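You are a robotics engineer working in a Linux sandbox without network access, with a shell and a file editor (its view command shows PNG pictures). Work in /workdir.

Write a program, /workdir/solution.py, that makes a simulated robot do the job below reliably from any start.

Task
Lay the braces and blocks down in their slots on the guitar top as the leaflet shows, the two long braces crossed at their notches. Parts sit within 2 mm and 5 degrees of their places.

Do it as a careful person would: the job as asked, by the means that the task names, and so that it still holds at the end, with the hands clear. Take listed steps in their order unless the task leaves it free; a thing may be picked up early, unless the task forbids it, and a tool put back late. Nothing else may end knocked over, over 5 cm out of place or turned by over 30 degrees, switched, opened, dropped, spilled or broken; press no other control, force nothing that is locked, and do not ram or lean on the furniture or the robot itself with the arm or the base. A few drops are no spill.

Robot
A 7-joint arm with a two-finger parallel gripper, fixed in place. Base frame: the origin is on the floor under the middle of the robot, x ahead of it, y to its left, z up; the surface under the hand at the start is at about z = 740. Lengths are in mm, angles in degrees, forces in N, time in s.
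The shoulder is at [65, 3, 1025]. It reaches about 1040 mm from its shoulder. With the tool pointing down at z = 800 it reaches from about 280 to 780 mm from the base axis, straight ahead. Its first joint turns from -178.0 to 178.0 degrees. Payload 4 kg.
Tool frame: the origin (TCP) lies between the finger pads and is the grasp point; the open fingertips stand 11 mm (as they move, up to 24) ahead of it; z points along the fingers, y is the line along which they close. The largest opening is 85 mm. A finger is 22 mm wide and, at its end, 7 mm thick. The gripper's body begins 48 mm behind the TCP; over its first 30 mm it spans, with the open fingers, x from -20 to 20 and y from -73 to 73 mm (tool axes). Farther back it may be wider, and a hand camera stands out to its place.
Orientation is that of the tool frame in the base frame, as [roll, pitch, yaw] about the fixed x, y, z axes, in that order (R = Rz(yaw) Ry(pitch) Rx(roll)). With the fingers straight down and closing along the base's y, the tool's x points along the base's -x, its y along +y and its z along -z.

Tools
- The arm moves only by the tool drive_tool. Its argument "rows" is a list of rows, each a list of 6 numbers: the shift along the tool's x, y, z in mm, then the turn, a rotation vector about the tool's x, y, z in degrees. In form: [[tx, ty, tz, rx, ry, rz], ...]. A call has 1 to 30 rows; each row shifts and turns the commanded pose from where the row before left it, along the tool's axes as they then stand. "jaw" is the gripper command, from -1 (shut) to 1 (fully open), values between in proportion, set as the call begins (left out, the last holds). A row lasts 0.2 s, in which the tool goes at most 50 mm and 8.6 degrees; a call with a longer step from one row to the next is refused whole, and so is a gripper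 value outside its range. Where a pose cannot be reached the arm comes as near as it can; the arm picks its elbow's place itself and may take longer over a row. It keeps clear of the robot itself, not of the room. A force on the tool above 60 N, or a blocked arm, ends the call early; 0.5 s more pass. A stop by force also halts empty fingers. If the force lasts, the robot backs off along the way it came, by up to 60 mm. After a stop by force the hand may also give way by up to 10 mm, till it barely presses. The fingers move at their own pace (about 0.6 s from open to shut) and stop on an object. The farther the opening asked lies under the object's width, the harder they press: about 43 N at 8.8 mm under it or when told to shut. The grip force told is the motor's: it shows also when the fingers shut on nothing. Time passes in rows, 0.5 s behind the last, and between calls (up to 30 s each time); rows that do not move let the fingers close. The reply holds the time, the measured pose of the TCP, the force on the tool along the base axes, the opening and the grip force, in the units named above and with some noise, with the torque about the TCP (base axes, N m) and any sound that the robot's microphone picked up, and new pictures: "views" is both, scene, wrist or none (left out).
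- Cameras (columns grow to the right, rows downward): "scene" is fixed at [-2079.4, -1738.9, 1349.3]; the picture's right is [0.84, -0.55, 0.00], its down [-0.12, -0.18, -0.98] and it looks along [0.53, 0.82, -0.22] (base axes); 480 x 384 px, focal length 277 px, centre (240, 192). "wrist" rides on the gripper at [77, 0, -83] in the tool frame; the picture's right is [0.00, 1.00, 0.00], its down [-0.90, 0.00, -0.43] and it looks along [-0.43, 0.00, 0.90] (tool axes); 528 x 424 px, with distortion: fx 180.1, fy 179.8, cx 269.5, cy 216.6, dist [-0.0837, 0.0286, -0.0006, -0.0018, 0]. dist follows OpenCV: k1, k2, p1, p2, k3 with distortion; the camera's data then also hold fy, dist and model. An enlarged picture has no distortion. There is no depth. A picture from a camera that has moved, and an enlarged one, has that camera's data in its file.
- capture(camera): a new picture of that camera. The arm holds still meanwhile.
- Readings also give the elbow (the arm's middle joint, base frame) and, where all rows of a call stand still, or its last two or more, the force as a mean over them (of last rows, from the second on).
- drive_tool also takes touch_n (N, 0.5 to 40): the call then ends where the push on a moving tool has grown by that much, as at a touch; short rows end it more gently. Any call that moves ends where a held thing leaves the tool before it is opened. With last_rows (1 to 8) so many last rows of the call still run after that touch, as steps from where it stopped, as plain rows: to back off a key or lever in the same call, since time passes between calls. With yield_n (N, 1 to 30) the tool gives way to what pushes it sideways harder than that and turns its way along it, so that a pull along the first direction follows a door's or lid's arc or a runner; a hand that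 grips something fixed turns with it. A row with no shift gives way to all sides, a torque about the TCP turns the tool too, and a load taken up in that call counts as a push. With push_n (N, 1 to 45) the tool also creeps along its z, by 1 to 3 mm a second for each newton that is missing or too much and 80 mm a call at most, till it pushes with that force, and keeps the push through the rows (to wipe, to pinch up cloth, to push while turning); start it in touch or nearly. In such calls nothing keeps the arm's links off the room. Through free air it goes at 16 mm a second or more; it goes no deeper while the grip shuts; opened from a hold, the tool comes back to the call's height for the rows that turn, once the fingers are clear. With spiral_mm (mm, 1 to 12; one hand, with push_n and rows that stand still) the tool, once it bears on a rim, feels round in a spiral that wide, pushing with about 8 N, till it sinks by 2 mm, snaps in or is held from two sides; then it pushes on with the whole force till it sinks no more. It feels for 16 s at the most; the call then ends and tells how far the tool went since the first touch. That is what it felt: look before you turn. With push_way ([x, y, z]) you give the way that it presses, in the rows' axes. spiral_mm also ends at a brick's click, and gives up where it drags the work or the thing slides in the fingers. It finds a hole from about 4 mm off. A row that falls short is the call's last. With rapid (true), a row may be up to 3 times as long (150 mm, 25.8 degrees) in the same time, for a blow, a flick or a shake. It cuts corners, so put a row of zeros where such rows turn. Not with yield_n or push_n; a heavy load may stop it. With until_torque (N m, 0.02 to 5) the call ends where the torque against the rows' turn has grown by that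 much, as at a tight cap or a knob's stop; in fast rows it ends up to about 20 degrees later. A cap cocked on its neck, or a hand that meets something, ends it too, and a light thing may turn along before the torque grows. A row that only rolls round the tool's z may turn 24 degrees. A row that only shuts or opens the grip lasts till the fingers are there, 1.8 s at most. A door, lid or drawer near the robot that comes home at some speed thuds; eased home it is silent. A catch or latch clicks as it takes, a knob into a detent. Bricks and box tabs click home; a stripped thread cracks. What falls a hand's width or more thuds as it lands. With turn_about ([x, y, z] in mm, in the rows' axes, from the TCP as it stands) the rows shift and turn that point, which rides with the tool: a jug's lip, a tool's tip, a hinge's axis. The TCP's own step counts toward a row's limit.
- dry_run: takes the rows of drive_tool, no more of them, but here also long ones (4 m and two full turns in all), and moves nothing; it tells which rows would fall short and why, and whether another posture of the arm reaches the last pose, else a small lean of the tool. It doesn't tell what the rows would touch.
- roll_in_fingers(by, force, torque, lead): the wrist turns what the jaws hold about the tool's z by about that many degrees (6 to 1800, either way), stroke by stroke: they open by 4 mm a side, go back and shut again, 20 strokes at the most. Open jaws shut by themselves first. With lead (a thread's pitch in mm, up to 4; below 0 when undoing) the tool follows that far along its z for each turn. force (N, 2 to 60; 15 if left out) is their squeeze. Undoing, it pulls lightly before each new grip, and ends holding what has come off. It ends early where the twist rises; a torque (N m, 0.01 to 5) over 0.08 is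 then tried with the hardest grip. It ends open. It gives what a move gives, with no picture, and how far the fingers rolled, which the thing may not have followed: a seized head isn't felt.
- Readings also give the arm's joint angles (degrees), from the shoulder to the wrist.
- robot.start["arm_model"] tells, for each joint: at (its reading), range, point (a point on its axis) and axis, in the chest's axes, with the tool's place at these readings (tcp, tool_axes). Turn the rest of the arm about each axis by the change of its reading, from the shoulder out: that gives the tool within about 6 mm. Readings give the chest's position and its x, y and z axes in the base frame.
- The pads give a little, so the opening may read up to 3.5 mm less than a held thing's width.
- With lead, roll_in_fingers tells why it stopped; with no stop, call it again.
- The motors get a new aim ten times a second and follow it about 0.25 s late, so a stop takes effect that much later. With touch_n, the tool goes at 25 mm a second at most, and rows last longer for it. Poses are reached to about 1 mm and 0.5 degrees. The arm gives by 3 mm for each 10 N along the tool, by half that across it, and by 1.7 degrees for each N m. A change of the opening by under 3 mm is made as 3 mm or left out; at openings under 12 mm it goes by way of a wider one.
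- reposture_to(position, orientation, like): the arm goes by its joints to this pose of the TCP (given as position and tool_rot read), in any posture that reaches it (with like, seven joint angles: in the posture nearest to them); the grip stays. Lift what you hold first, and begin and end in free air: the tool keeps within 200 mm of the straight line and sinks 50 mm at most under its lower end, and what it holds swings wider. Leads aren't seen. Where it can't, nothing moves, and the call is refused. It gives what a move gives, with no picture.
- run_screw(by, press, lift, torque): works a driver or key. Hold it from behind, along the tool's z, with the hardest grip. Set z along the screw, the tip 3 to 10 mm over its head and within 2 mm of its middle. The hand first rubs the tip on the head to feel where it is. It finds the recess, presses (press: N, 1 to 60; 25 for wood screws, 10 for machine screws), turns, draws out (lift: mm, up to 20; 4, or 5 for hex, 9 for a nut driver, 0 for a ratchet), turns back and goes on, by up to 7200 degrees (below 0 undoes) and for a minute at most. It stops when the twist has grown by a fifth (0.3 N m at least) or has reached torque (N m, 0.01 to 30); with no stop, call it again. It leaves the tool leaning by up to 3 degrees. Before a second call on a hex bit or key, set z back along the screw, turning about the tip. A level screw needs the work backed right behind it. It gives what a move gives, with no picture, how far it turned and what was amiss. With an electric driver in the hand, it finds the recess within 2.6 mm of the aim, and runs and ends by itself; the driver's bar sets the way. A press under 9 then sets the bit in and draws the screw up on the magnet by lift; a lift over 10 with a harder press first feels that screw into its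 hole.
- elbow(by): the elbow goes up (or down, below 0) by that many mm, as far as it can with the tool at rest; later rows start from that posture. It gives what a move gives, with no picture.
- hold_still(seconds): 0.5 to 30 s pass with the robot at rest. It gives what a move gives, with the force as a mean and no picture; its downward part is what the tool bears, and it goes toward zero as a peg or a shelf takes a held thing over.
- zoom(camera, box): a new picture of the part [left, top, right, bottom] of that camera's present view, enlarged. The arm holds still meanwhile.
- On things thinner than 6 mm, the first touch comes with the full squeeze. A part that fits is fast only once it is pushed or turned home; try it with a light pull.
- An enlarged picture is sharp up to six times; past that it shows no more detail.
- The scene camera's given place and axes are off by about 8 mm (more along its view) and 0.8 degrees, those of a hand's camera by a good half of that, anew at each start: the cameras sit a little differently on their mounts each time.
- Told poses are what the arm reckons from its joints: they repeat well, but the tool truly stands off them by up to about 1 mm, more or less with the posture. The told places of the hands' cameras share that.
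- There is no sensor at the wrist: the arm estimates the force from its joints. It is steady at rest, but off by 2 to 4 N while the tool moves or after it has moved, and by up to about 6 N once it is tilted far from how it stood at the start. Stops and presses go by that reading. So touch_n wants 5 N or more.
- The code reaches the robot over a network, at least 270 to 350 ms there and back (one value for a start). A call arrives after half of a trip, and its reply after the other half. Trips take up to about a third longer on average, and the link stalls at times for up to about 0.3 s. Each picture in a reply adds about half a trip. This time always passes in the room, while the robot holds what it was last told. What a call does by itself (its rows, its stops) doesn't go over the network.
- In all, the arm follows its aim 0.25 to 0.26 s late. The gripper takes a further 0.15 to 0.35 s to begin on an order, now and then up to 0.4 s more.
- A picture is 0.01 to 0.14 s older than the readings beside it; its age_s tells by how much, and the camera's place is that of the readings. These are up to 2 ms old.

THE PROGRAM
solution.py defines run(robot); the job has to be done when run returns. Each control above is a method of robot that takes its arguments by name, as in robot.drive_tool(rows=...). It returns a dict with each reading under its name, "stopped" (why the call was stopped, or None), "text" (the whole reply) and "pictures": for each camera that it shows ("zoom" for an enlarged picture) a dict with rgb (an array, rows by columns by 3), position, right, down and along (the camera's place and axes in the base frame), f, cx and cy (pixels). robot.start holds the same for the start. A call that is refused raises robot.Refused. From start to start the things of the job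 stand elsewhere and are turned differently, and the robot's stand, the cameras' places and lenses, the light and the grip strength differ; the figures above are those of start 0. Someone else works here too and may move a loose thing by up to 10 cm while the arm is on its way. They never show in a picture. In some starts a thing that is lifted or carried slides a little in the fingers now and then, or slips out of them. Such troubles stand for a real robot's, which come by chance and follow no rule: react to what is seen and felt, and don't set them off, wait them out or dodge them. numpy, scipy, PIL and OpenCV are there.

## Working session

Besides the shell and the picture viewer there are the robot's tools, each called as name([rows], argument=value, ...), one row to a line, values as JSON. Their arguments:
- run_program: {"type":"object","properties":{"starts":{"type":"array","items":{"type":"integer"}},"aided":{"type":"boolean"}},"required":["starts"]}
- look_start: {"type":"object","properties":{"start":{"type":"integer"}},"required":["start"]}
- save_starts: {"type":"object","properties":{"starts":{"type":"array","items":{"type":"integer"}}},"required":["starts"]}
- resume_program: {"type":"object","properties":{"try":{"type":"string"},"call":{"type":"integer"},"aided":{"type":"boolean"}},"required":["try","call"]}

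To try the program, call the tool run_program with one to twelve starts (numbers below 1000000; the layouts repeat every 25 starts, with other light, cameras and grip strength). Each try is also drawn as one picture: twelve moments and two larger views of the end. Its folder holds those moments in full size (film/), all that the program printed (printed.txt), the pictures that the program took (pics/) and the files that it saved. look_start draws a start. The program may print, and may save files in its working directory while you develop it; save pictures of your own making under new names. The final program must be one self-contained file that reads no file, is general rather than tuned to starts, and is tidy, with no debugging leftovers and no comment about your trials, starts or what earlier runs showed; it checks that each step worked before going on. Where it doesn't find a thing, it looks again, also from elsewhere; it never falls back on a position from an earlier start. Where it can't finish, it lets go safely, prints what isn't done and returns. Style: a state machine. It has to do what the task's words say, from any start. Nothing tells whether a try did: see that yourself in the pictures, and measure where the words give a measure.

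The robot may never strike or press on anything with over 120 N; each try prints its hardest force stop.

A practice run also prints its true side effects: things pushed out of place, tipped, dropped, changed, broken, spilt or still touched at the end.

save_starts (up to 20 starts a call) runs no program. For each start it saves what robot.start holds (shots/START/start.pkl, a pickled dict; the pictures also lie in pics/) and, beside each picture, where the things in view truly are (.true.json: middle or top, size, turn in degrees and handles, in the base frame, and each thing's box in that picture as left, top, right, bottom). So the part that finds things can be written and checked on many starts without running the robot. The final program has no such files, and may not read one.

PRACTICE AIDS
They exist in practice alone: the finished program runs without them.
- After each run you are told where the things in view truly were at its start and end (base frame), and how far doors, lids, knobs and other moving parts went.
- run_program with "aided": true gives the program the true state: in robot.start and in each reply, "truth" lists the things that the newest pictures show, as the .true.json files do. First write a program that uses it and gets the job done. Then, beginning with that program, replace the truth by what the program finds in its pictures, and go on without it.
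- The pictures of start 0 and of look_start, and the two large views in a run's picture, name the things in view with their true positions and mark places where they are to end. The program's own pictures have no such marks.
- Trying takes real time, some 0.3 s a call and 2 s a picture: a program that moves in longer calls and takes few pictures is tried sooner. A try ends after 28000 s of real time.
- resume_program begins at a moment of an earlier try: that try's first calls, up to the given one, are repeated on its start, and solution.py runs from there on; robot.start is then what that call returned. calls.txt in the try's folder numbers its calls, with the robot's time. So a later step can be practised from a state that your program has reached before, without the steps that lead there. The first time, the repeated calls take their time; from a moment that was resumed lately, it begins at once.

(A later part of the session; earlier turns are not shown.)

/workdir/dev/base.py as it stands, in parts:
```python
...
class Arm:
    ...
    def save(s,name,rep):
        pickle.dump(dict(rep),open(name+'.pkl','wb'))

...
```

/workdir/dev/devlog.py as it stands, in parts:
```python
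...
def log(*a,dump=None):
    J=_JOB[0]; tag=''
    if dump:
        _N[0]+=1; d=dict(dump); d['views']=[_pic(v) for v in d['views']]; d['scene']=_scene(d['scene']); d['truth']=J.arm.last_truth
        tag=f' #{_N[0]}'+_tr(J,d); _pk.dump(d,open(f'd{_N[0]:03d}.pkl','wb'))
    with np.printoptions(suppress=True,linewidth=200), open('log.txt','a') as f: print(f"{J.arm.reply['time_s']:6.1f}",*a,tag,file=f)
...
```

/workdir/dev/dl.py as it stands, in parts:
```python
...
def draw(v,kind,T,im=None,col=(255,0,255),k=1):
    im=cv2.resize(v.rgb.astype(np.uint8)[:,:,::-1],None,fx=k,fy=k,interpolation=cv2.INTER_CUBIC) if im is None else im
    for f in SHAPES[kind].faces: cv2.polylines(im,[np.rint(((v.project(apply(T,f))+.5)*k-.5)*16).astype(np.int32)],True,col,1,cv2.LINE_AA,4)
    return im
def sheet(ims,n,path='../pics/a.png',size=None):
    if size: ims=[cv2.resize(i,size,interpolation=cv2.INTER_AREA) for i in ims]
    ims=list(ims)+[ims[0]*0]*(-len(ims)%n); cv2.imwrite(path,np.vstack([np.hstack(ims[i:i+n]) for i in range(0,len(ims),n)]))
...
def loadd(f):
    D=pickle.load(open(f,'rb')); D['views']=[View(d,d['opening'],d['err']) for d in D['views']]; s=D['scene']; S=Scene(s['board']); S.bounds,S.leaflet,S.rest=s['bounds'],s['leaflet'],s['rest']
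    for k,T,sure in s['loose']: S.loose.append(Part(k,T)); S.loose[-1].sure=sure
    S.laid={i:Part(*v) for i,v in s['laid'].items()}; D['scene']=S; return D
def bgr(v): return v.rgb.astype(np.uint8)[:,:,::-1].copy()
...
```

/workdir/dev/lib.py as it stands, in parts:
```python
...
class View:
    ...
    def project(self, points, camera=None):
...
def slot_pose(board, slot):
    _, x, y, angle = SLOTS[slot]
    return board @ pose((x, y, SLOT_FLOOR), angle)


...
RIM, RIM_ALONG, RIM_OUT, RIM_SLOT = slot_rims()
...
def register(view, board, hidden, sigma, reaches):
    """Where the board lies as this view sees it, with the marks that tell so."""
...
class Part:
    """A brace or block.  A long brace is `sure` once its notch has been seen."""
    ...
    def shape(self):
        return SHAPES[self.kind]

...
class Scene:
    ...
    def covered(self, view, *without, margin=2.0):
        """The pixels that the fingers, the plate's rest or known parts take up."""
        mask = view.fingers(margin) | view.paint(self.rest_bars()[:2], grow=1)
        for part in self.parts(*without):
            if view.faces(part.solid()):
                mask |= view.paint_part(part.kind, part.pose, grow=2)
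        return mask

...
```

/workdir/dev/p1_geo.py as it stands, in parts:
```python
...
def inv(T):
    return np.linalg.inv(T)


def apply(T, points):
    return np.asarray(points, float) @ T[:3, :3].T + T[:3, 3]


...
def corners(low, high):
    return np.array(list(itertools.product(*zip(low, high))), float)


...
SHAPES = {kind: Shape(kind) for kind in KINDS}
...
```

run_program(starts=[1,2,3,4,5,6], aided=true)

```text
start 1: the program ran to its end; ended at 1563 s after 771 calls; force stops 0; side effects: none; picture: runs/014_start1/film.png
truly, at the start (base frame, mm): long lower brace middle [417.0, 249.0, 748.0], turned 5.0 degrees; long upper brace middle [426.0, -274.0, 748.0], turned 2.0 degrees; tone bar middle [471.0, -330.0, 747.0], turned -174.0 degrees; tone bar middle [400.0, -245.0, 747.0], turned -1.0 degrees; short brace middle [305.0, -361.0, 745.0], turned -22.0 degrees; short brace middle [581.0, -335.0, 745.0], turned 7.0 degrees; short brace middle [576.0, 297.0, 745.0], turned -17.0 degrees; short brace middle [652.0, -298.0, 745.0], turned 26.0 degrees; neck block middle [719.0, -399.0, 760.0], turned 155.0 degrees; tail block middle [393.0, -523.0, 760.0], turned -79.0 degrees; square cleat middle [521.0, -432.0, 743.0], turned 43.0 degrees; bracing leaflet middle [762.0, -45.0, 873.0], turned -84.0 degrees
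truly, at the end (base frame, mm): long lower brace middle [417.0, 249.0, 748.0], turned 5.0 degrees; long upper brace middle [426.0, -274.0, 748.0], turned 2.0 degrees; thick brace middle [454.0, 120.0, 764.0], turned -180.0 degrees; tone bar middle [471.0, -127.0, 762.0], turned 156.0 degrees; tone bar middle [400.0, -245.0, 747.0], turned -1.0 degrees; short brace middle [401.0, 84.0, 760.0], turned 90.0 degrees; short brace middle [349.0, -77.0, 760.0], turned -42.0 degrees; short brace middle [505.0, 86.0, 760.0], turned 90.0 degrees; short brace middle [524.0, -39.0, 760.0], turned 42.0 degrees; short brace middle [557.0, -77.0, 760.0], turned 42.0 degrees; short brace middle [382.0, -39.0, 760.0], turned -42.0 degrees; flat strip middle [453.0, 144.0, 759.0], turned 0.0 degrees; neck block middle [719.0, -399.0, 760.0], turned 155.0 degrees; tail block middle [393.0, -523.0, 760.0], turned -79.0 degrees; bridge plate middle [453.0, -80.0, 757.0], turned 0.0 degrees; square cleat middle [391.0, -181.0, 758.0], turned 45.0 degrees
Not finished: the tone bar would not go into slot 12

start 2: the program ran to its end; ended at 655 s after 371 calls; force stops 0; side effects: none; picture: runs/014_start2/film.png
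truly, at the start (base frame, mm): long lower brace middle [446.0, 199.0, 748.0], turned 3.0 degrees; long upper brace middle [461.0, -326.0, 748.0], turned -2.0 degrees; thick brace middle [514.0, 239.0, 749.0], turned -1.0 degrees; tone bar middle [358.0, -372.0, 747.0], turned -11.0 degrees; tone bar middle [569.0, -372.0, 747.0], turned 5.0 degrees; short brace middle [428.0, -434.0, 745.0], turned 10.0 degrees; short brace middle [481.0, 325.0, 745.0], turned 30.0 degrees; short brace middle [468.0, -374.0, 745.0], turned 37.0 degrees; short brace middle [391.0, 273.0, 745.0], turned -2.0 degrees; short brace middle [643.0, -409.0, 745.0], turned -22.0 degrees; short brace middle [655.0, 270.0, 745.0], turned -8.0 degrees; flat strip middle [773.0, 156.0, 744.0], turned 58.0 degrees; neck block middle [713.0, -503.0, 760.0], turned 72.0 degrees; tail block middle [480.0, -541.0, 760.0], turned -69.0 degrees; bridge plate middle [303.0, 282.0, 752.0], turned -5.0 degrees; square cleat middle [325.0, -438.0, 743.0], turned 131.0 degrees
truly, at the end (base frame, mm): long lower brace middle [461.0, -77.0, 762.0], turned -48.0 degrees; long upper brace middle [442.0, -74.0, 766.0], turned -132.0 degrees; thick brace middle [453.0, 70.0, 764.0], turned 0.0 degrees; tone bar middle [471.0, -177.0, 762.0], turned -24.0 degrees; tone bar middle [449.0, -211.0, 762.0], turned -24.0 degrees; short brace middle [349.0, -127.0, 760.0], turned -42.0 degrees; short brace middle [401.0, 35.0, 760.0], turned 90.0 degrees; short brace middle [556.0, -127.0, 760.0], turned 42.0 degrees; short brace middle [525.0, -89.0, 760.0], turned 42.0 degrees; short brace middle [505.0, 35.0, 760.0], turned 90.0 degrees; short brace middle [381.0, -89.0, 760.0], turned -42.0 degrees; flat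 strip middle [453.0, 94.0, 759.0], turned 0.0 degrees; neck block middle [453.0, 122.0, 775.0], turned -180.0 degrees; tail block middle [453.0, -257.0, 775.0], turned 1.0 degrees; bridge plate middle [452.0, -130.0, 757.0], turned 0.0 degrees; square cleat middle [391.0, -231.0, 758.0], turned 135.0 degrees
All braces and blocks lie in their slots.

start 3: the program ran to its end; ended at 687 s after 373 calls; force stops 0; side effects: none; picture: runs/014_start3/film.png
truly, at the start (base frame, mm): long lower brace middle [161.0, 498.0, 748.0], turned 43.0 degrees; long upper brace middle [576.0, 153.0, 748.0], turned 48.0 degrees; thick brace middle [174.0, 584.0, 749.0], turned 39.0 degrees; tone bar middle [575.0, -36.0, 747.0], turned 14.0 degrees; tone bar middle [739.0, 10.0, 747.0], turned -90.0 degrees; short brace middle [532.0, 11.0, 745.0], turned 59.0 degrees; short brace middle [633.0, 113.0, 745.0], turned 60.0 degrees; short brace middle [677.0, 175.0, 745.0], turned 32.0 degrees; neck block middle [818.0, 256.0, 760.0], turned 171.0 degrees; tail block middle [676.0, 96.0, 760.0], turned 48.0 degrees; square cleat middle [262.0, 174.0, 743.0], turned 46.0 degrees
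truly, at the end (base frame, mm): long lower brace middle [382.0, 344.0, 763.0], turned -3.0 degrees; long upper brace middle [367.0, 329.0, 765.0], turned -87.0 degrees; thick brace middle [271.0, 441.0, 764.0], turned 45.0 degrees; tone bar middle [458.0, 279.0, 762.0], turned 21.0 degrees; tone bar middle [467.0, 239.0, 762.0], turned -159.0 degrees; short brace middle [332.0, 278.0, 760.0], turned 3.0 degrees; short brace middle [332.0, 452.0, 760.0], turned 135.0 degrees; short brace middle [483.0, 374.0, 760.0], turned 87.0 degrees; short brace middle [433.0, 379.0, 760.0], turned 87.0 degrees; short brace middle [260.0, 379.0, 760.0], turned 135.0 degrees; short brace middle [337.0, 228.0, 760.0], turned 3.0 degrees; flat strip middle [254.0, 457.0, 759.0], turned -135.0 degrees; neck block middle [234.0, 477.0, 775.0], turned -135.0 degrees; tail block middle [503.0, 210.0, 775.0], turned 45.0 degrees; bridge plate middle [412.0, 299.0, 757.0], turned 45.0 degrees; square cleat middle [439.0, 185.0, 758.0], turned 0.0 degrees
All braces and blocks lie in their slots.

start 4: the program ran to its end; ended at 819 s after 431 calls; force stops 0; side effects: none; picture: runs/014_start4/film.png
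truly, at the start (base frame, mm): long lower brace middle [531.0, 380.0, 748.0], turned 177.0 degrees; long upper brace middle [525.0, -133.0, 748.0], turned -9.0 degrees; thick brace middle [637.0, 434.0, 749.0], turned -1.0 degrees; tone bar middle [515.0, -346.0, 747.0], turned -118.0 degrees; tone bar middle [810.0, -102.0, 747.0], turned 91.0 degrees; short brace middle [534.0, -248.0, 745.0], turned 7.0 degrees; short brace middle [555.0, -187.0, 745.0], turned -4.0 degrees; short brace middle [666.0, -204.0, 745.0], turned -12.0 degrees; neck block middle [710.0, -362.0, 760.0], turned -75.0 degrees; tail block middle [696.0, -245.0, 760.0], turned 166.0 degrees; square cleat middle [420.0, -217.0, 743.0], turned -51.0 degrees
truly, at the end (base frame, mm): long lower brace middle [563.0, 124.0, 763.0], turned -48.0 degrees; long upper brace middle [542.0, 123.0, 763.0], turned -132.0 degrees; thick brace middle [553.0, 270.0, 764.0], turned 0.0 degrees; tone bar middle [571.0, 23.0, 762.0], turned -24.0 degrees; tone bar middle [548.0, -11.0, 762.0], turned 156.0 degrees; short brace middle [605.0, 234.0, 760.0], turned 90.0 degrees; short brace middle [481.0, 111.0, 760.0], turned -41.0 degrees; short brace middle [501.0, 236.0, 760.0], turned 90.0 degrees; short brace middle [624.0, 110.0, 760.0], turned 41.0 degrees; short brace middle [656.0, 73.0, 760.0], turned 42.0 degrees; short brace middle [450.0, 74.0, 760.0], turned -42.0 degrees; flat strip middle [553.0, 294.0, 759.0], turned 180.0 degrees; neck block middle [553.0, 322.0, 775.0], turned 0.0 degrees; tail block middle [552.0, -57.0, 775.0], turned -180.0 degrees; bridge plate middle [552.0, 70.0, 757.0], turned 0.0 degrees; square cleat middle [491.0, -31.0, 758.0], turned -45.0 degrees
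All braces and blocks lie in their slots.

start 5: the program ran to its end; ended at 710 s after 377 calls; force stops 0; side effects: none; picture: runs/014_start5/film.png
truly, at the start (base frame, mm): long lower brace middle [295.0, 556.0, 748.0], turned -144.0 degrees; long upper brace middle [615.0, 86.0, 748.0], turned 39.0 degrees; thick brace middle [231.0, 563.0, 749.0], turned 47.0 degrees; tone bar middle [681.0, -71.0, 747.0], turned 155.0 degrees; tone bar middle [857.0, 253.0, 747.0], turned 92.0 degrees; short brace middle [476.0, 23.0, 745.0], turned 60.0 degrees; short brace middle [671.0, 219.0, 745.0], turned 35.0 degrees; neck block middle [856.0, 27.0, 760.0], turned -19.0 degrees; tail block middle [781.0, 17.0, 760.0], turned 133.0 degrees; square cleat middle [682.0, 17.0, 743.0], turned 27.0 degrees; bracing leaflet middle [637.0, 501.0, 873.0], turned -41.0 degrees
truly, at the end (base frame, mm): long lower brace middle [416.0, 309.0, 763.0], turned -3.0 degrees; long upper brace middle [402.0, 294.0, 763.0], turned -87.0 degrees; thick brace middle [306.0, 405.0, 764.0], turned 45.0 degrees; tone bar middle [493.0, 243.0, 762.0], turned -159.0 degrees; tone bar middle [502.0, 204.0, 762.0], turned 21.0 degrees; short brace middle [468.0, 343.0, 760.0], turned 87.0 degrees; short brace middle [518.0, 339.0, 760.0], turned 87.0 degrees; short brace middle [294.0, 344.0, 760.0], turned 135.0 degrees; short brace middle [368.0, 243.0, 760.0], turned 3.0 degrees; short brace middle [368.0, 417.0, 760.0], turned 135.0 degrees; short brace middle [372.0, 193.0, 760.0], turned 3.0 degrees; flat strip middle [289.0, 422.0, 759.0], turned -135.0 degrees; neck block middle [269.0, 442.0, 775.0], turned 45.0 degrees; tail block middle [537.0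, 174.0, 775.0], turned -135.0 degrees; bridge plate middle [447.0, 264.0, 757.0], turned 45.0 degrees; square cleat middle [475.0, 148.0, 758.0], turned 0.0 degrees
All braces and blocks lie in their slots.

start 6: the program ran to its end; ended at 760 s after 429 calls; force stops 0; side effects: none; picture: runs/014_start6/film.png
truly, at the start (base frame, mm): long lower brace middle [138.0, 628.0, 748.0], turned 47.0 degrees; long upper brace middle [463.0, 226.0, 748.0], turned 47.0 degrees; thick brace middle [119.0, 683.0, 749.0], turned 50.0 degrees; tone bar middle [422.0, 127.0, 747.0], turned 50.0 degrees; tone bar middle [645.0, 341.0, 747.0], turned 122.0 degrees; short brace middle [575.0, 136.0, 745.0], turned 50.0 degrees; short brace middle [524.0, 236.0, 745.0], turned 55.0 degrees; short brace middle [639.0, 263.0, 745.0], turned 10.0 degrees; neck block middle [700.0, 137.0, 760.0], turned -165.0 degrees; tail block middle [585.0, 50.0, 760.0], turned 87.0 degrees; square cleat middle [513.0, 36.0, 743.0], turned -142.0 degrees
truly, at the end (base frame, mm): long lower brace middle [311.0, 415.0, 763.0], turned -3.0 degrees; long upper brace middle [296.0, 400.0, 763.0], turned -87.0 degrees; thick brace middle [201.0, 512.0, 764.0], turned 45.0 degrees; tone bar middle [388.0, 349.0, 762.0], turned 21.0 degrees; tone bar middle [397.0, 310.0, 762.0], turned -159.0 degrees; short brace middle [262.0, 349.0, 760.0], turned 3.0 degrees; short brace middle [266.0, 299.0, 760.0], turned 3.0 degrees; short brace middle [262.0, 523.0, 760.0], turned 135.0 degrees; short brace middle [363.0, 449.0, 760.0], turned 87.0 degrees; short brace middle [189.0, 450.0, 760.0], turned 135.0 degrees; short brace middle [413.0, 445.0, 760.0], turned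 87.0 degrees; flat strip middle [183.0, 528.0, 759.0], turned 45.0 degrees; neck block middle [163.0, 548.0, 775.0], turned -135.0 degrees; tail block middle [432.0, 280.0, 775.0], turned 45.0 degrees; bridge plate middle [341.0, 370.0, 757.0], turned 45.0 degrees; square cleat middle [369.0, 255.0, 758.0], turned 180.0 degrees
All braces and blocks lie in their slots.
```

```bash
cd /workdir; for s in 1 2 3 4 5 6; do echo "== $s"; grep -h "TROUBLE\|opening\|spiral\|nudge\|set_down\|found" runs/014_start$s/log.txt | sed "s/\['.*'\]//; s/  */ /g" | cut -c1-260; done
```

```text
== 1
 65.2 found 15 #1
 116.7 TROUBLE stopped in row 5: the held thing left the tool; the commanded pose is now the measured one 
 116.7 opening 0.0 [ 520. -431. 817.] 7, -9.9, 64.3, 2.3] | elbow: [328.1, -221.0, 1262.1] | joints allow a turn about the tool's z of: [200.0, -200.0] | chest position: [-0.2, 0.1, 1024.7] | chest axes: [[1.0, 0.0, 0.0], [0.0, 1.0, 0.0], [0.0, 0.0, 1.0]] | st
 144.9 found 14 #4
 285.7 spiral [ 0.94 0.42 1.61 -0.1 0.7 -0.07] since the first touch: [0.1, 1.4, -4.3] | chest position: [-0.4, 0.0, 1024.7] | chest axes: [[1.0, 0.0, 0.0002], [0.0, 1.0, 0.0001], [-0.0002, -0.0001, 1 
 474.7 state nudge 
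 515.2 found 4 #25
 515.2 state nudge 
 558.3 found 4 #26
 558.3 state nudge 
 603.6 found 4 #27
 603.6 state nudge 
 648.1 found 5 #28
 648.1 state nudge 
 691.9 found 5 #29
 691.9 state nudge 
 735.9 found 5 #30
 735.9 state nudge 
 780.6 found 5 #31
 780.6 state nudge 
 823.7 found 5 #32
 823.7 state nudge 
 867.6 found 5 #33
 867.6 state nudge 
 910.3 found 5 #34
 910.3 state nudge 
 954.1 found 5 #35
 954.1 state nudge 
 997.5 found 5 #36
 997.5 state nudge 
1041.2 found 5 #37
1041.2 state nudge 
1085.2 found 5 #38
1085.2 state nudge 
1129.0 found 5 #39
1129.0 state nudge 
1172.0 found 5 #40
1172.0 state nudge 
1216.2 found 5 #41
1216.2 state nudge 
1259.3 found 5 #42
1259.3 state nudge 
1303.2 found 5 #43
1303.2 state nudge 
1348.3 found 5 #44
1348.3 state nudge 
1391.3 found 5 #45
1391.3 state nudge 
1433.7 found 5 #46
1433.7 state nudge 
1477.5 found 5 #47
1477.5 state nudge 
1520.3 found 5 #48
1520.3 state nudge 
1562.7 found 5 #49
== 2
 61.9 found 17 #1
 260.4 spiral [ 0.47 0.72 0.7 0.5 0.1 -0.16] since the first touch: [-0.5, -1.1, -3.6] | chest position: [0.1, -0.3, 1024.8] | chest axes: [[1.0, 0.0, 0.0], [0.0, 1.0, -0.0001], [0.0, 0.0001, 1.0]] 
 532.0 spiral [-1.43 -2. -4.16 -0.7 0.2 0.46] since the first touch: [-2.8, 0.1, -3.6] | chest position: [-0.0, -0.4, 1024.8] | chest axes: [[1.0, 0.0, 0.0001], [0.0, 1.0, 0.0001], [-0.0001, -0.0001, 
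 580.9 state set_down 
 616.5 found 1 #32
== 3
 63.7 found 16 #1
 139.5 spiral [-4.28 -1.09 -0.02 -0.7 -0.1 0.12] since the first touch: [-4.1, 0.7, -3.4] | chest position: [0.1, 0.1, 1024.9] | chest axes: [[1.0, 0.0, 0.0], [0.0, 1.0, 0.0], [0.0, 0.0, 1.0]] | stopped i 
 212.2 spiral [-0.18 0.88 0.56 0.3 -0.4 0.21] since the first touch: [-0.2, 0.6, -3.6] | chest position: [0.1, 0.1, 1024.9] | chest axes: [[1.0, 0.0, 0.0], [0.0, 1.0, 0.0], [0.0, 0.0, 1.0]] | stopped i 
 262.7 spiral [-0.04 -0.21 0.57 -0.4 0.3 -0.02] since the first touch: [-0.5, -0.3, -0.5] | chest position: [0.1, 0.0, 1024.9] | chest axes: [[1.0, 0.0, 0.0], [0.0, 1.0, 0.0001], [0.0, -0.0001, 1.0]] 
 376.3 found 9 #16
 615.1 spiral [-2.48 -0.42 -1.19 0.1 -0.2 -0.2 ] since the first touch: [-0.1, -3.0, -6.4] | chest position: [0.1, 0.1, 1024.9] | chest axes: [[1.0, 0.0, 0.0], [0.0, 1.0, 0.0], [0.0, 0.0, 1.0]] | stopped 
== 4
 63.5 found 16 #1
 80.6 state set_down 
 120.1 found 16 #2
 260.6 spiral [ 1.7 -0.83 0.28 -0.5 0.6 -0.1 ] since the first touch: [-1.1, 1.7, -3.3] | chest position: [-0.1, -0.0, 1024.8] | chest axes: [[1.0, 0.0, 0.0001], [0.0, 1.0, 0.0], [-0.0001, 0.0, 1.0]] 
 342.6 spiral [ 0.22 -0.06 -1.03 0.8 0.09 -0.81] since the first touch: [-0.5, -0.3, -0.9] | chest position: [-0.1, -0.0, 1024.8] | chest axes: [[1.0, 0.0, 0.0001], [0.0, 1.0, 0.0001], [-0.0001, -0.0001 
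 393.7 found 10 #15
 563.6 state set_down 
 602.4 found 5 #26
 648.7 spiral [-0.4 0.31 -0.32 0.4 0.8 -0.53] since the first touch: [-1.1, -0.2, -1.6] | chest position: [-0.1, 0.1, 1024.8] | chest axes: [[1.0, 0.0, 0.0001], [0.0, 1.0, -0.0001], [-0.0001, 0.0001, 
 777.4 spiral [ 0.78 -0.56 -3.37 -0.2 0.3 -0.72] since the first touch: [-0.5, 0.3, -0.9] | chest position: [-0.1, -0.0, 1024.8] | chest axes: [[1.0, 0.0, 0.0001], [0.0, 1.0, 0.0], [-0.0001, 0.0, 1.0]] 
== 5
 62.7 found 16 #1
 196.2 spiral [ 0.32 0.59 0.21 0.5 0.1 -0.43] since the first touch: [0.2, 0.3, -0.2] | chest position: [-0.1, -0.0, 1024.8] | chest axes: [[1.0, 0.0, 0.0], [0.0, 1.0, 0.0], [0.0, 0.0, 1.0]] | stopped 
 328.6 spiral [-0.32 -0.17 0.17 0.01 1.4 -0.8 ] since the first touch: [-0.7, -0.1, -3.0] | chest position: [-0.1, -0.0, 1024.8] | chest axes: [[1.0, 0.0, 0.0], [0.0, 1.0, 0.0], [0.0, 0.0, 1.0]] | stoppe 
 440.5 state set_down 
 480.3 found 5 #24
 576.6 spiral [-1.53 -0.67 0.95 -0.7 0.21 -2.05] since the first touch: [-1.6, 0.3, -0.7] | chest position: [-0.3, -0.3, 1024.8] | chest axes: [[1.0, 0.0, 0.0002], [0.0, 1.0, 0.0004], [-0.0002, -0.0004, 
 632.0 spiral [-1.25 -0.34 0.68 -0.29 0.3 -0.79] since the first touch: [-0.6, -1.8, -0.7] | chest position: [-0.1, -0.0, 1024.8] | chest axes: [[1.0, 0.0, 0.0], [0.0, 1.0, 0.0], [0.0, 0.0, 1.0]] 
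== 6
 64.5 found 16 #1
 81.3 state set_down 
 83.1 TROUBLE stopped in row 5: the held thing left the tool; the commanded pose is now the measured one 
 83.1 opening 0.0 [ -1. 740. 814.] 7, 15.2, 68.5, -33.0] | elbow: [40.1, 388.0, 1187.1] | joints allow a turn about the tool's z of: [150.0, -220.0] | chest position: [-0.0, 0.1, 1024.8] | chest axes: [[1.0, 0.0, 0.0], [0.0, 1.0, 0.0], [0.0, 0.0, 1.0]] | stopp
 115.4 found 16 #2
 129.6 state set_down 
 169.6 found 16 #3
 365.6 spiral [-0.84 -0.75 0.16 -0.2 1.6 0.27] since the first touch: [-0.6, 0.5, -3.4] | chest position: [-0.0, 0.1, 1024.8] | chest axes: [[1.0, 0.0, 0.0], [0.0, 1.0, 0.0], [0.0, 0.0, 1.0]] | stopped 
 446.8 state set_down 
 487.5 found 8 #20
```

```bash
cd /workdir/dev; cat > tab.py <<'E'
import re,sys,glob,numpy as np
def parse(f):
    rows=[]; cur=None
    for l in open(f):
        w=l.split()
        if len(w)<2: continue
        v=re.search(r'\[([-\d. e]+)\]',l); v=np.array(v.group(1).split(),float) if v else None
        if w[1]=='SLOT': cur=dict(slot=int(w[2]),t=float(w[0]),ang=v,run=f.split('/')[-2][4:]); rows.append(cur)
        elif cur is not None and w[1] in('look','down','gripfit','inhand','reg','step','seat','spiral','check') and v is not None:
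            k=w[1] if not(w[1]=='reg' and 'reg' in cur) else 'reg2'; cur[k]=v; cur[k+'_r']=l[l.index(']')+1:].strip()
    return rows
if __name__=='__main__':
  R=[r for f in sorted(glob.glob(f'../runs/{sys.argv[1]}_*/log.txt')) for r in parse(f)]
  np.set_printoptions(suppress=True,precision=2,linewidth=200)
  for r in R:
    odd=('look' in r and float(r['look_r'].split()[0])<.85) or ('inhand' in r and (float(r['inhand_r'].split()[0])<.6 or abs(r['inhand'][0])>.45))
    if odd: print(r['run'],r['slot'],r['t'],'look',r['look'],r['look_r'],'grip',r.get('gripfit'),r.get('gripfit_r'),'inhand',r.get('inhand'),r.get('inhand_r'))
  ok=[r for r in R if 'seat' in r]
  for k in ('look','gripfit','inhand','reg','step','seat'):
    A=np.array([r[k] for r in ok if k in r]); print(k,'med',np.median(A,0),'sd',1.48*np.median(abs(A-np.median(A,0)),0))
  for r in ok:
    if 'spiral' in r: print(r['run'],r['slot'],'seat',r['seat'],'sp',r['spiral'][:3],'chk',r.get('check'),r['ang'])
E
python3 tab.py 014
```

```text
start1 3 209.7 look [ 0.76 -0.26 -0.01] 0.96 grip [ 0.23 -0.03 -0.08] 0.83 inhand [-2.13 -0.1  -0.03] 0.83 6.8  #9 truth [0.7 0.2 0.4] 0 tilt 0
start4 0 120.1 look [ 0.45  0.52 -0.17] 1.0 grip [ 0.18 -0.    0.02] 0.86 inhand [-1.19  0.01 -0.07] 1.0 16.1  #3 truth [ 2.7  0.1 -1.4] 0 tilt 0
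start4 7 425.7 look [-0.15  0.85 -0.25] 0.98 grip [-0.15  0.04  0.05] 0.82 inhand [ 1.7  -0.04  0.17] 1.0 6.8  #18 truth [ 2.3 -1.  -1.3] 0 tilt 1
start4 14 732.5 look [-0.85 -0.05  0.35] 0.99 grip [-0.77 -0.09 -0.2 ] 0.8 inhand [-1.48  0.26  0.1 ] 0.72 14.8  #33 truth [1.6 0.2 2.3] 0 tilt 0
start6 13 652.2 look [-0.76 -0.61  0.06] 1.0 grip [-0.17 -0.01  0.06] 1.0 inhand [ 0.95  0.2  -0.18] 1.0 8.8  #31 truth [ 1.5 -0.9  2.3] -0 tilt 2
look med [-0.1  -0.18  0.01] sd [0.71 0.67 0.21]
gripfit med [ 0.    0.   -0.04] sd [0.3  0.21 0.1 ]
inhand med [ 0.    0.01 -0.02] sd [0.09 0.07 0.1 ]
reg med [ 0.1   0.04  0.    0.    0.   -0.02] sd [0.31 0.3  0.   0.   0.   0.06]
step med [-0.03 -0.01  0.    0.    0.    0.01] sd [0.38 0.29 0.33 0.15 0.15 0.16]
seat med [ 0.21 -0.05 -0.01  0.    0.    0.  ] sd [0.41 0.25 0.27 0.15 0.15 0.15]
start1 4 seat [-0.43  0.22 -3.09 -0.1  -0.    0.12] sp [0.94 0.42 1.61] chk [ 1.45  0.13 -0.  ] [-0. -0.  0.]
start2 5 seat [-0.68 -0.4  -3.3   0.   -0.1   0.14] sp [0.47 0.72 0.7 ] chk [ 0.02  0.31 -0.09] [180.  -0.   0.]
start2 13 seat [ 0.32  0.07 -7.96 -0.2  -0.1   0.06] sp [-1.43 -2.   -4.16] chk [1.84 0.45 0.1 ] [-0. -0.  0.]
start3 1 seat [-0.27 -0.09 -3.31 -0.2  -0.    0.02] sp [-4.28 -1.09 -0.02] chk [ 0.53 -0.25  0.14] [-90.  -0.   0.]
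start3 3 seat [-0.81  0.38 -3.04 -0.   -0.1   0.01] sp [-0.18  0.88  0.56] chk [-0.06  0.35 -1.18] [180.  -0.   0.]
start3 4 seat [-0.32 -0.07 -3.33  0.2  -0.3   0.18] sp [-0.04 -0.21  0.57] chk [0.49 0.74 0.03] [ 0. -0. -0.]
start3 13 seat [ 0.28  0.23 -7.5   0.1  -0.2   0.2 ] sp [-2.48 -0.42 -1.19] chk [-1.47 -1.03  0.18] [-0. -0.  0.]
start4 3 seat [ 0.    0.07 -3.42 -0.2   0.   -0.2 ] sp [ 1.7  -0.83  0.28] chk [-1.05 -0.19  0.7 ] [180.  -0.   0.]
start4 5 seat [ 0.39 -0.48 -2.03 -0.1   0.1  -0.01] sp [ 0.22 -0.06 -1.03] chk [ 0.22 -0.11 -0.08] [ 0. -0.  0.]
start4 11 seat [ 0.26 -0.42 -2.12  0.2  -0.1   0.07] sp [-0.4   0.31 -0.32] chk [0.16 0.27 0.24] [180.  -0.   0.]
start4 14 seat [ 1.18 -0.06 -4.47 -0.3   0.6  -0.02] sp [ 0.78 -0.56 -3.37] chk [-0.2  -0.65  0.19] [180.  -0.   0.]
start5 3 seat [ 0.18  0.31 -3.29 -0.3  -0.1  -0.03] sp [0.32 0.59 0.21] chk [-0.73  0.4   0.08] [180.  -0.   0.]
start5 7 seat [ 0.29 -0.04 -3.22  0.   -0.1  -0.2 ] sp [-0.32 -0.17  0.17] chk [-0.43  0.52  0.3 ] [180.  -0.   0.]
start5 12 seat [-0.39  0.07 -1.76 -0.1   0.5   0.05] sp [-1.53 -0.67  0.95] chk [0.09 0.37 0.1 ] [180.  -0.   0.]
start5 13 seat [ 0.35  0.14 -2.2  -0.1   0.5   0.01] sp [-1.25 -0.34  0.68] chk [ 0.22 -0.31  0.12] [-0. -0.  0.]
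start6 5 seat [ 0.04 -0.6  -3.54  0.2  -0.2   0.27] sp [-0.84 -0.75  0.16] chk [ 0.04  0.66 -0.26] [ 0. -0.  0.]
```

```bash
cd /workdir/dev; cat > t15.py <<'E'
from dl import *
np.set_printoptions(suppress=True,precision=2,linewidth=200)
rows=[]
for run in sorted(glob.glob('../runs/014_*')):
  for f in sorted(glob.glob(run+'/d0*.pkl')):
    D=loadd(f)
    if len(D['views'])>1: continue
    v=D['views'][0]; S=D['scene']
    if 'held' in D: S.loose.append(Part(D['kind'],v.tool@D['held']))
    hid=S.covered(v); B,(pts,pix,nor,_)=register(v,S.board,hid,(1.5,1.5,1e-3,1e-3,1e-3,.15),(2.5,1.5,1))
    if len(pts)<60: continue
    idx=np.array([np.argmin(((RIM[:,:2]-p[:2])**2).sum(1)) for p in pts])
    mod=v.project(apply(B,pts)); r=((pix-mod)*nor).sum(1)
    per=((v.project(apply(B,pts+RIM_OUT[idx]*.1))-mod)*nor).sum(1)*10
    e=apply(inv(B),v.eye); tan=((e-pts)*RIM_OUT[idx]).sum(1)/(e[2]-18)
    for i,d,t,z in zip(idx,r/per,tan,per): rows.append((int(run[-1]),i,d,t,z))
R=np.array(rows); np.save('rim.npy',R); I=R[:,1].astype(int)
for s in range(16):
    T=slot_pose(np.eye(4),s); o=RIM_OUT[I]@T[:3,:3]; m=RIM_SLOT[I]==s; out=[]
    for ax in (0,1):
        a,b=[np.median(R[m&(o[:,ax]*g>.9),2]) for g in (1,-1)]; out+=[(a-b)/2,(a+b)/2]
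    print(s,'dx,dL,dy,dW',np.array(out),m.sum())
for lo,hi in ((-2,-.6),(-.6,-.3),(-.3,-.1),(-.1,0),(0,.1),(.1,.3),(.3,.6),(.6,2)):
    m=(R[:,3]>lo)&(R[:,3]<=hi); print('tan',lo,hi,m.sum(),np.percentile(R[m,2],[16,50,84]))
print('by run',[np.median(R[R[:,0]==k,2]).round(2) for k in range(1,7)])
for lo,hi in ((0,1.5),(1.5,2.5),(2.5,4),(4,9)): m=(R[:,4]>lo)&(R[:,4]<hi); print('px/mm',lo,hi,np.median(R[m,2]).round(2))
E
python3 t15.py
```

```text
0 dx,dL,dy,dW [-0.01 -0.08  0.1  -0.13] 358
1 dx,dL,dy,dW [-0.03 -0.19 -0.04 -0.1 ] 20
2 dx,dL,dy,dW [0.07 0.07 0.2  0.03] 247
3 dx,dL,dy,dW [-0.11  0.69 -0.16 -0.12] 290
4 dx,dL,dy,dW [-0.31  0.5   0.18 -0.12] 627
5 dx,dL,dy,dW [  nan   nan -0.08 -0.14] 271
6 dx,dL,dy,dW [  nan   nan  0.15 -0.13] 222
7 dx,dL,dy,dW [-0.24  0.74 -0.08  0.04] 471
8 dx,dL,dy,dW [ 0.19 -0.15 -0.08  0.09] 234
9 dx,dL,dy,dW [-0.09  0.29 -0.04 -0.06] 2591
10 dx,dL,dy,dW [ 0.18 -0.28 -0.2   0.17] 929
11 dx,dL,dy,dW [-0.   -0.15 -0.01 -0.09] 1233
12 dx,dL,dy,dW [ 0.15 -0.07  0.02 -0.22] 4826
13 dx,dL,dy,dW [-0.34  0.2  -0.06 -0.13] 5622
14 dx,dL,dy,dW [ 0.16 -0.13  0.   -0.06] 1434
15 dx,dL,dy,dW [-0.15  0.18  0.36 -0.27] 1252
tan -2 -0.6 1240 [-0.83 -0.3   0.08]
tan -0.6 -0.3 3062 [-0.53  0.01  0.46]
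tan -0.3 -0.1 5033 [-0.22 -0.09  0.07]
tan -0.1 0 824 [-0.65 -0.23 -0.03]
tan 0 0.1 1827 [-0.42 -0.29 -0.15]
tan 0.1 0.3 4524 [-0.32 -0.13  0.04]
tan 0.3 0.6 2587 [-0.17 -0.03  0.06]
tan 0.6 2 1530 [-0.28 -0.12  0.07]
by run [np.float64(-0.1), np.float64(-0.12), np.float64(-0.13), np.float64(-0.1), np.float64(-0.09), np.float64(-0.1)]
px/mm 0 1.5 -0.18
px/mm 1.5 2.5 -0.18
px/mm 2.5 4 -0.09
px/mm 4 9 0.02
numpy/_core/fromnumeric.py:3860: RuntimeWarning: Mean of empty slice.
  return _methods._mean(a, axis=axis, dtype=dtype,
numpy/_core/_methods.py:144: RuntimeWarning: invalid value encountered in scalar divide
  ret = ret.dtype.type(ret / rcount)
```

```bash
cd /workdir/dev; cat > t16.py <<'E'
from dl import *
import tab,re
ims=[]
for run,slot in (('start1',4),('start2',5),('start3',3),('start3',4),('start4',3),('start5',3),('start5',7),('start3',1)):
    r=[r for r in tab.parse(f'../runs/014_{run}/log.txt') if r['slot']==slot and 'seat' in r][0]; n=int(re.search(r'#(\d+)',r['inhand_r']).group(1))
    D=loadd(f'../runs/014_{run}/d{n:03d}.pkl'); v=D['views'][0]; S=D['scene']; T=v.tool@D['held']; S.loose.append(Part(D['kind'],T))
    B,(pts,pix,nor,_)=register(v,S.board,S.covered(v),(1.5,1.5,1e-3,1e-3,1e-3,.15),(2.5,1.5,1))
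    im=draw(v,D['kind'],T,k=2); h=SHAPES[D['kind']].size[:2]/2+.8
    for z,col in ((0,(0,255,0)),(3,(0,0,255))):
        P=apply(slot_pose(B,slot),corners((-h[0],-h[1],z),(h[0],h[1],z))[[0,2,6,4]])
        for p in v.project(P): cv2.circle(im,tuple(np.rint((p*2+.5)*16).astype(int).tolist()),40,col,-1,cv2.LINE_AA,4)
    for p in pix: cv2.circle(im,tuple(np.rint(p*2).astype(int).tolist()),2,(0,255,255),-1)
    ims.append(cv2.resize(im,(528,424),interpolation=cv2.INTER_AREA)); print(run,slot,r['reg'],r['reg_r'],r['reg2'][:2],r['inhand'],r['inhand_r'],r['gripfit'],r['look'])
sheet(ims[:5]+ims[7:],3)
E
python3 t16.py
```

```text
start1 4 [-0.63 -0.28  0.   -0.    0.   -0.05] 65 0.97 [-0.02 -0.27] [-0.04  0.03 -0.07] 0.82 6.8  #11 truth [-0.8  0.   0.9] 0 tilt 1 [-0.09  0.1  -0.05] [0.82 0.29 0.1 ]
start2 5 [-0.37  0.4   0.    0.    0.    0.02] 99 0.96 [-0.27  0.15] [ 0.27  0.02 -0.06] 0.95 6.8  #12 truth [-1.4  0.6 -0.4] -0 tilt 0 [ 0.31 -0.23  0.05] [-0.79 -0.84  0.07]
start3 3 [-0.   -0.9   0.   -0.   -0.   -0.01] 65 1.0 [-0.29 -0.58] [ 0.03 -0.07 -0.06] 0.78 6.8  #8 truth [-0.8 -0.4  0.2] 0 tilt 1 [ 0.02 -0.03 -0.11] [-0.76 -0.03  0.34]
start3 4 [-0.48 -0.72  0.   -0.    0.   -0.05] 66 1.0 [ 0.05 -0.49] [-0.08  0.03 -0.04] 0.76 6.8  #10 truth [-0.1 -0.2  0.2] 0 tilt 0 [ 0.05  0.03 -0.05] [ 0.45  0.37 -0.23]
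start4 3 [ 0.34 -0.68  0.   -0.   -0.    0.04] 62 1.0 [ 0.07 -0.66] [ 0.04 -0.04  0.  ] 0.76 6.8  #9 truth [-0.1  1.5 -2. ] 0 tilt 0 [-0.34 -0.02 -0.02] [-0.65  0.14  0.2 ]
start5 3 [ 0.29 -0.23  0.   -0.   -0.    0.03] 68 0.97 [-0.31 -0.4 ] [0.06 0.03 0.07] 0.77 6.8  #8 truth [-1.4 -0.9 -0.4] 0 tilt 0 [-0.28  0.17  0.03] [-0.17 -1.14  0.14]
start5 7 [-0.62  0.43  0.    0.   -0.   -0.03] 60 0.98 [-0.06  0.35] [0.08 0.03 0.09] 1.0 6.8  #16 truth [-0.9  0.5 -0.2] 0 tilt 1 [0.21 0.19 0.11] [ 0.15 -0.83 -0.19]
start3 1 [ 0.45  0.09 -0.   -0.   -0.   -0.02] 55 0.93 [0.25 0.43] [-0.   -0.13 -0.05] 0.64 16.8  #4 truth [ 4.4 -0.   0.1] -90 tilt 0 [ 0.    0.95 -0.05] [-0.78 -0.21  4.45]
```

View /workdir/pics/a.png

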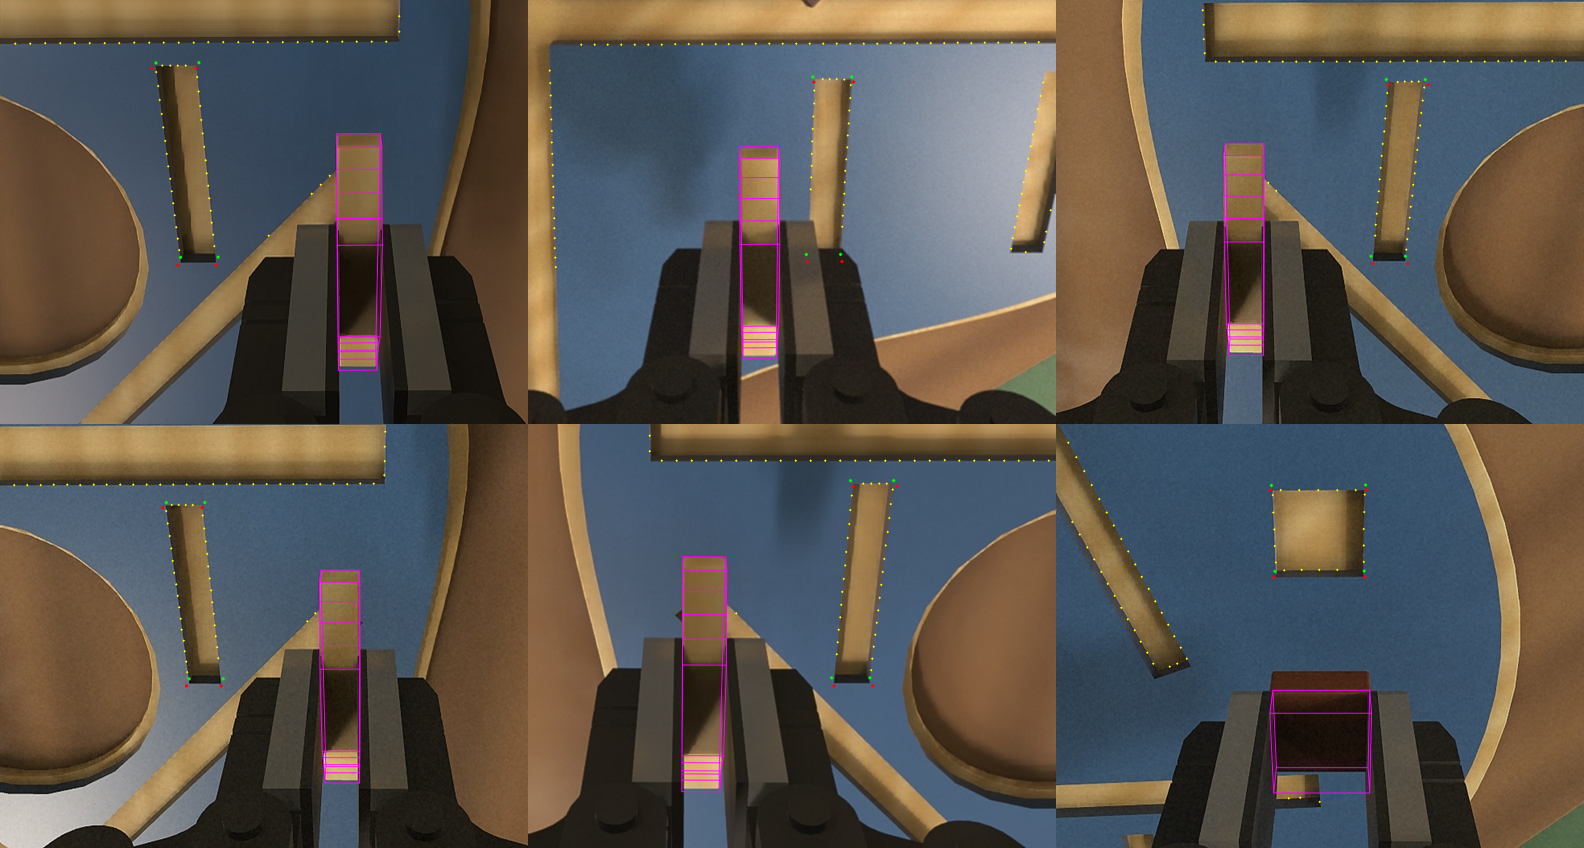

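```bash
cd /workdir/dev; grep -A12 "474.7 state nudge" ../runs/014_start1/log.txt | cut -c1-150 | head -5; awk '$2>474 && $2<496' ../runs/014_start1/calls.txt | head; grep -h "found" ../runs/014_start{1,2}/log.txt | sed -n '1,3p;28p' | cut -c1-250; grep -B3 "376.3 found\|state survey" ../runs/014_start3/log.txt | grep look; grep -B3 "state survey" ../runs/014_start4/log.txt | grep "look\|down\|grip"; cat > t17.py <<'E'
from dl import *
ims=[]
for f,idx in (('014_start1/d025',(0,)),('014_start1/d001',(0,7)),('014_start2/d001',(1,7,6))):
    D=loadd(f'../runs/{f}.pkl'); S=D['scene']
    for i in idx:
        v=D['views'][i]; im=bgr(v)
        for p in S.loose: draw(v,p.kind,p.pose,im,(255,0,255) if p.shape.colour=='light' else (0,255,255))
        ims.append(cv2.resize(im,(528,424)))
sheet(ims,3)
E
python3 t17.py
```

```text
 474.7 state nudge 
 484.0    at [-42, 26, 2, 120, -1, 35, 44] model [380.  35.  42.] 
 490.1 state survey 
 492.3    at [-32, 17, -1, 104, -1, 57, 32] model [461.  57.  32.] 
 515.2 found 4 ['long l', 'long l', 'tone b', 'neck b']  #25
269 474.7 s drive_tool
270 475.0 s zoom
271 484.0 s drive_tool
272 488.4 s drive_tool
273 490.1 s drive_tool
274 492.3 s drive_tool
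275 494.6 s drive_tool
276 495.0 s zoom
  65.2 found 15 ['long l', 'bridge', 'flat s', 'short ', 'long l', 'tone b', 'tone b', 'thick ', 'short ', 'short ', 'square', 'short ', 'short ', 'short ', 'neck b']  #1
 144.9 found 14 ['long l', 'bridge', 'short ', 'long l', 'tone b', 'tone b', 'thick ', 'short ', 'short ', 'short ', 'short ', 'short ', 'neck b', 'square']  #4
 515.2 found 4 ['long l', 'long l', 'tone b', 'neck b']  #25
  61.9 found 17 ['bridge', 'tone b', 'long l', 'square', 'long l', 'short ', 'short ', 'thick ', 'short ', 'tail b', 'short ', 'tone b', 'short ', 'short ', 'tail b', 'flat s', 'neck b']  #1
  80.6    grip 16.3 22.3 [1.5, 1.9, -2.8] 
  80.6 state set_down 
 359.2    down [-0.03  0.04 -0.5  -0.37  0.   -0.29] None 
 359.2 state grip 
 361.0    grip 0.0 18.8 [-0.6, 0.9, 0.8] 
 563.6    grip 7.9 22.6 [0.6, 0.6, 0.2] 
 563.6 state set_down 
```

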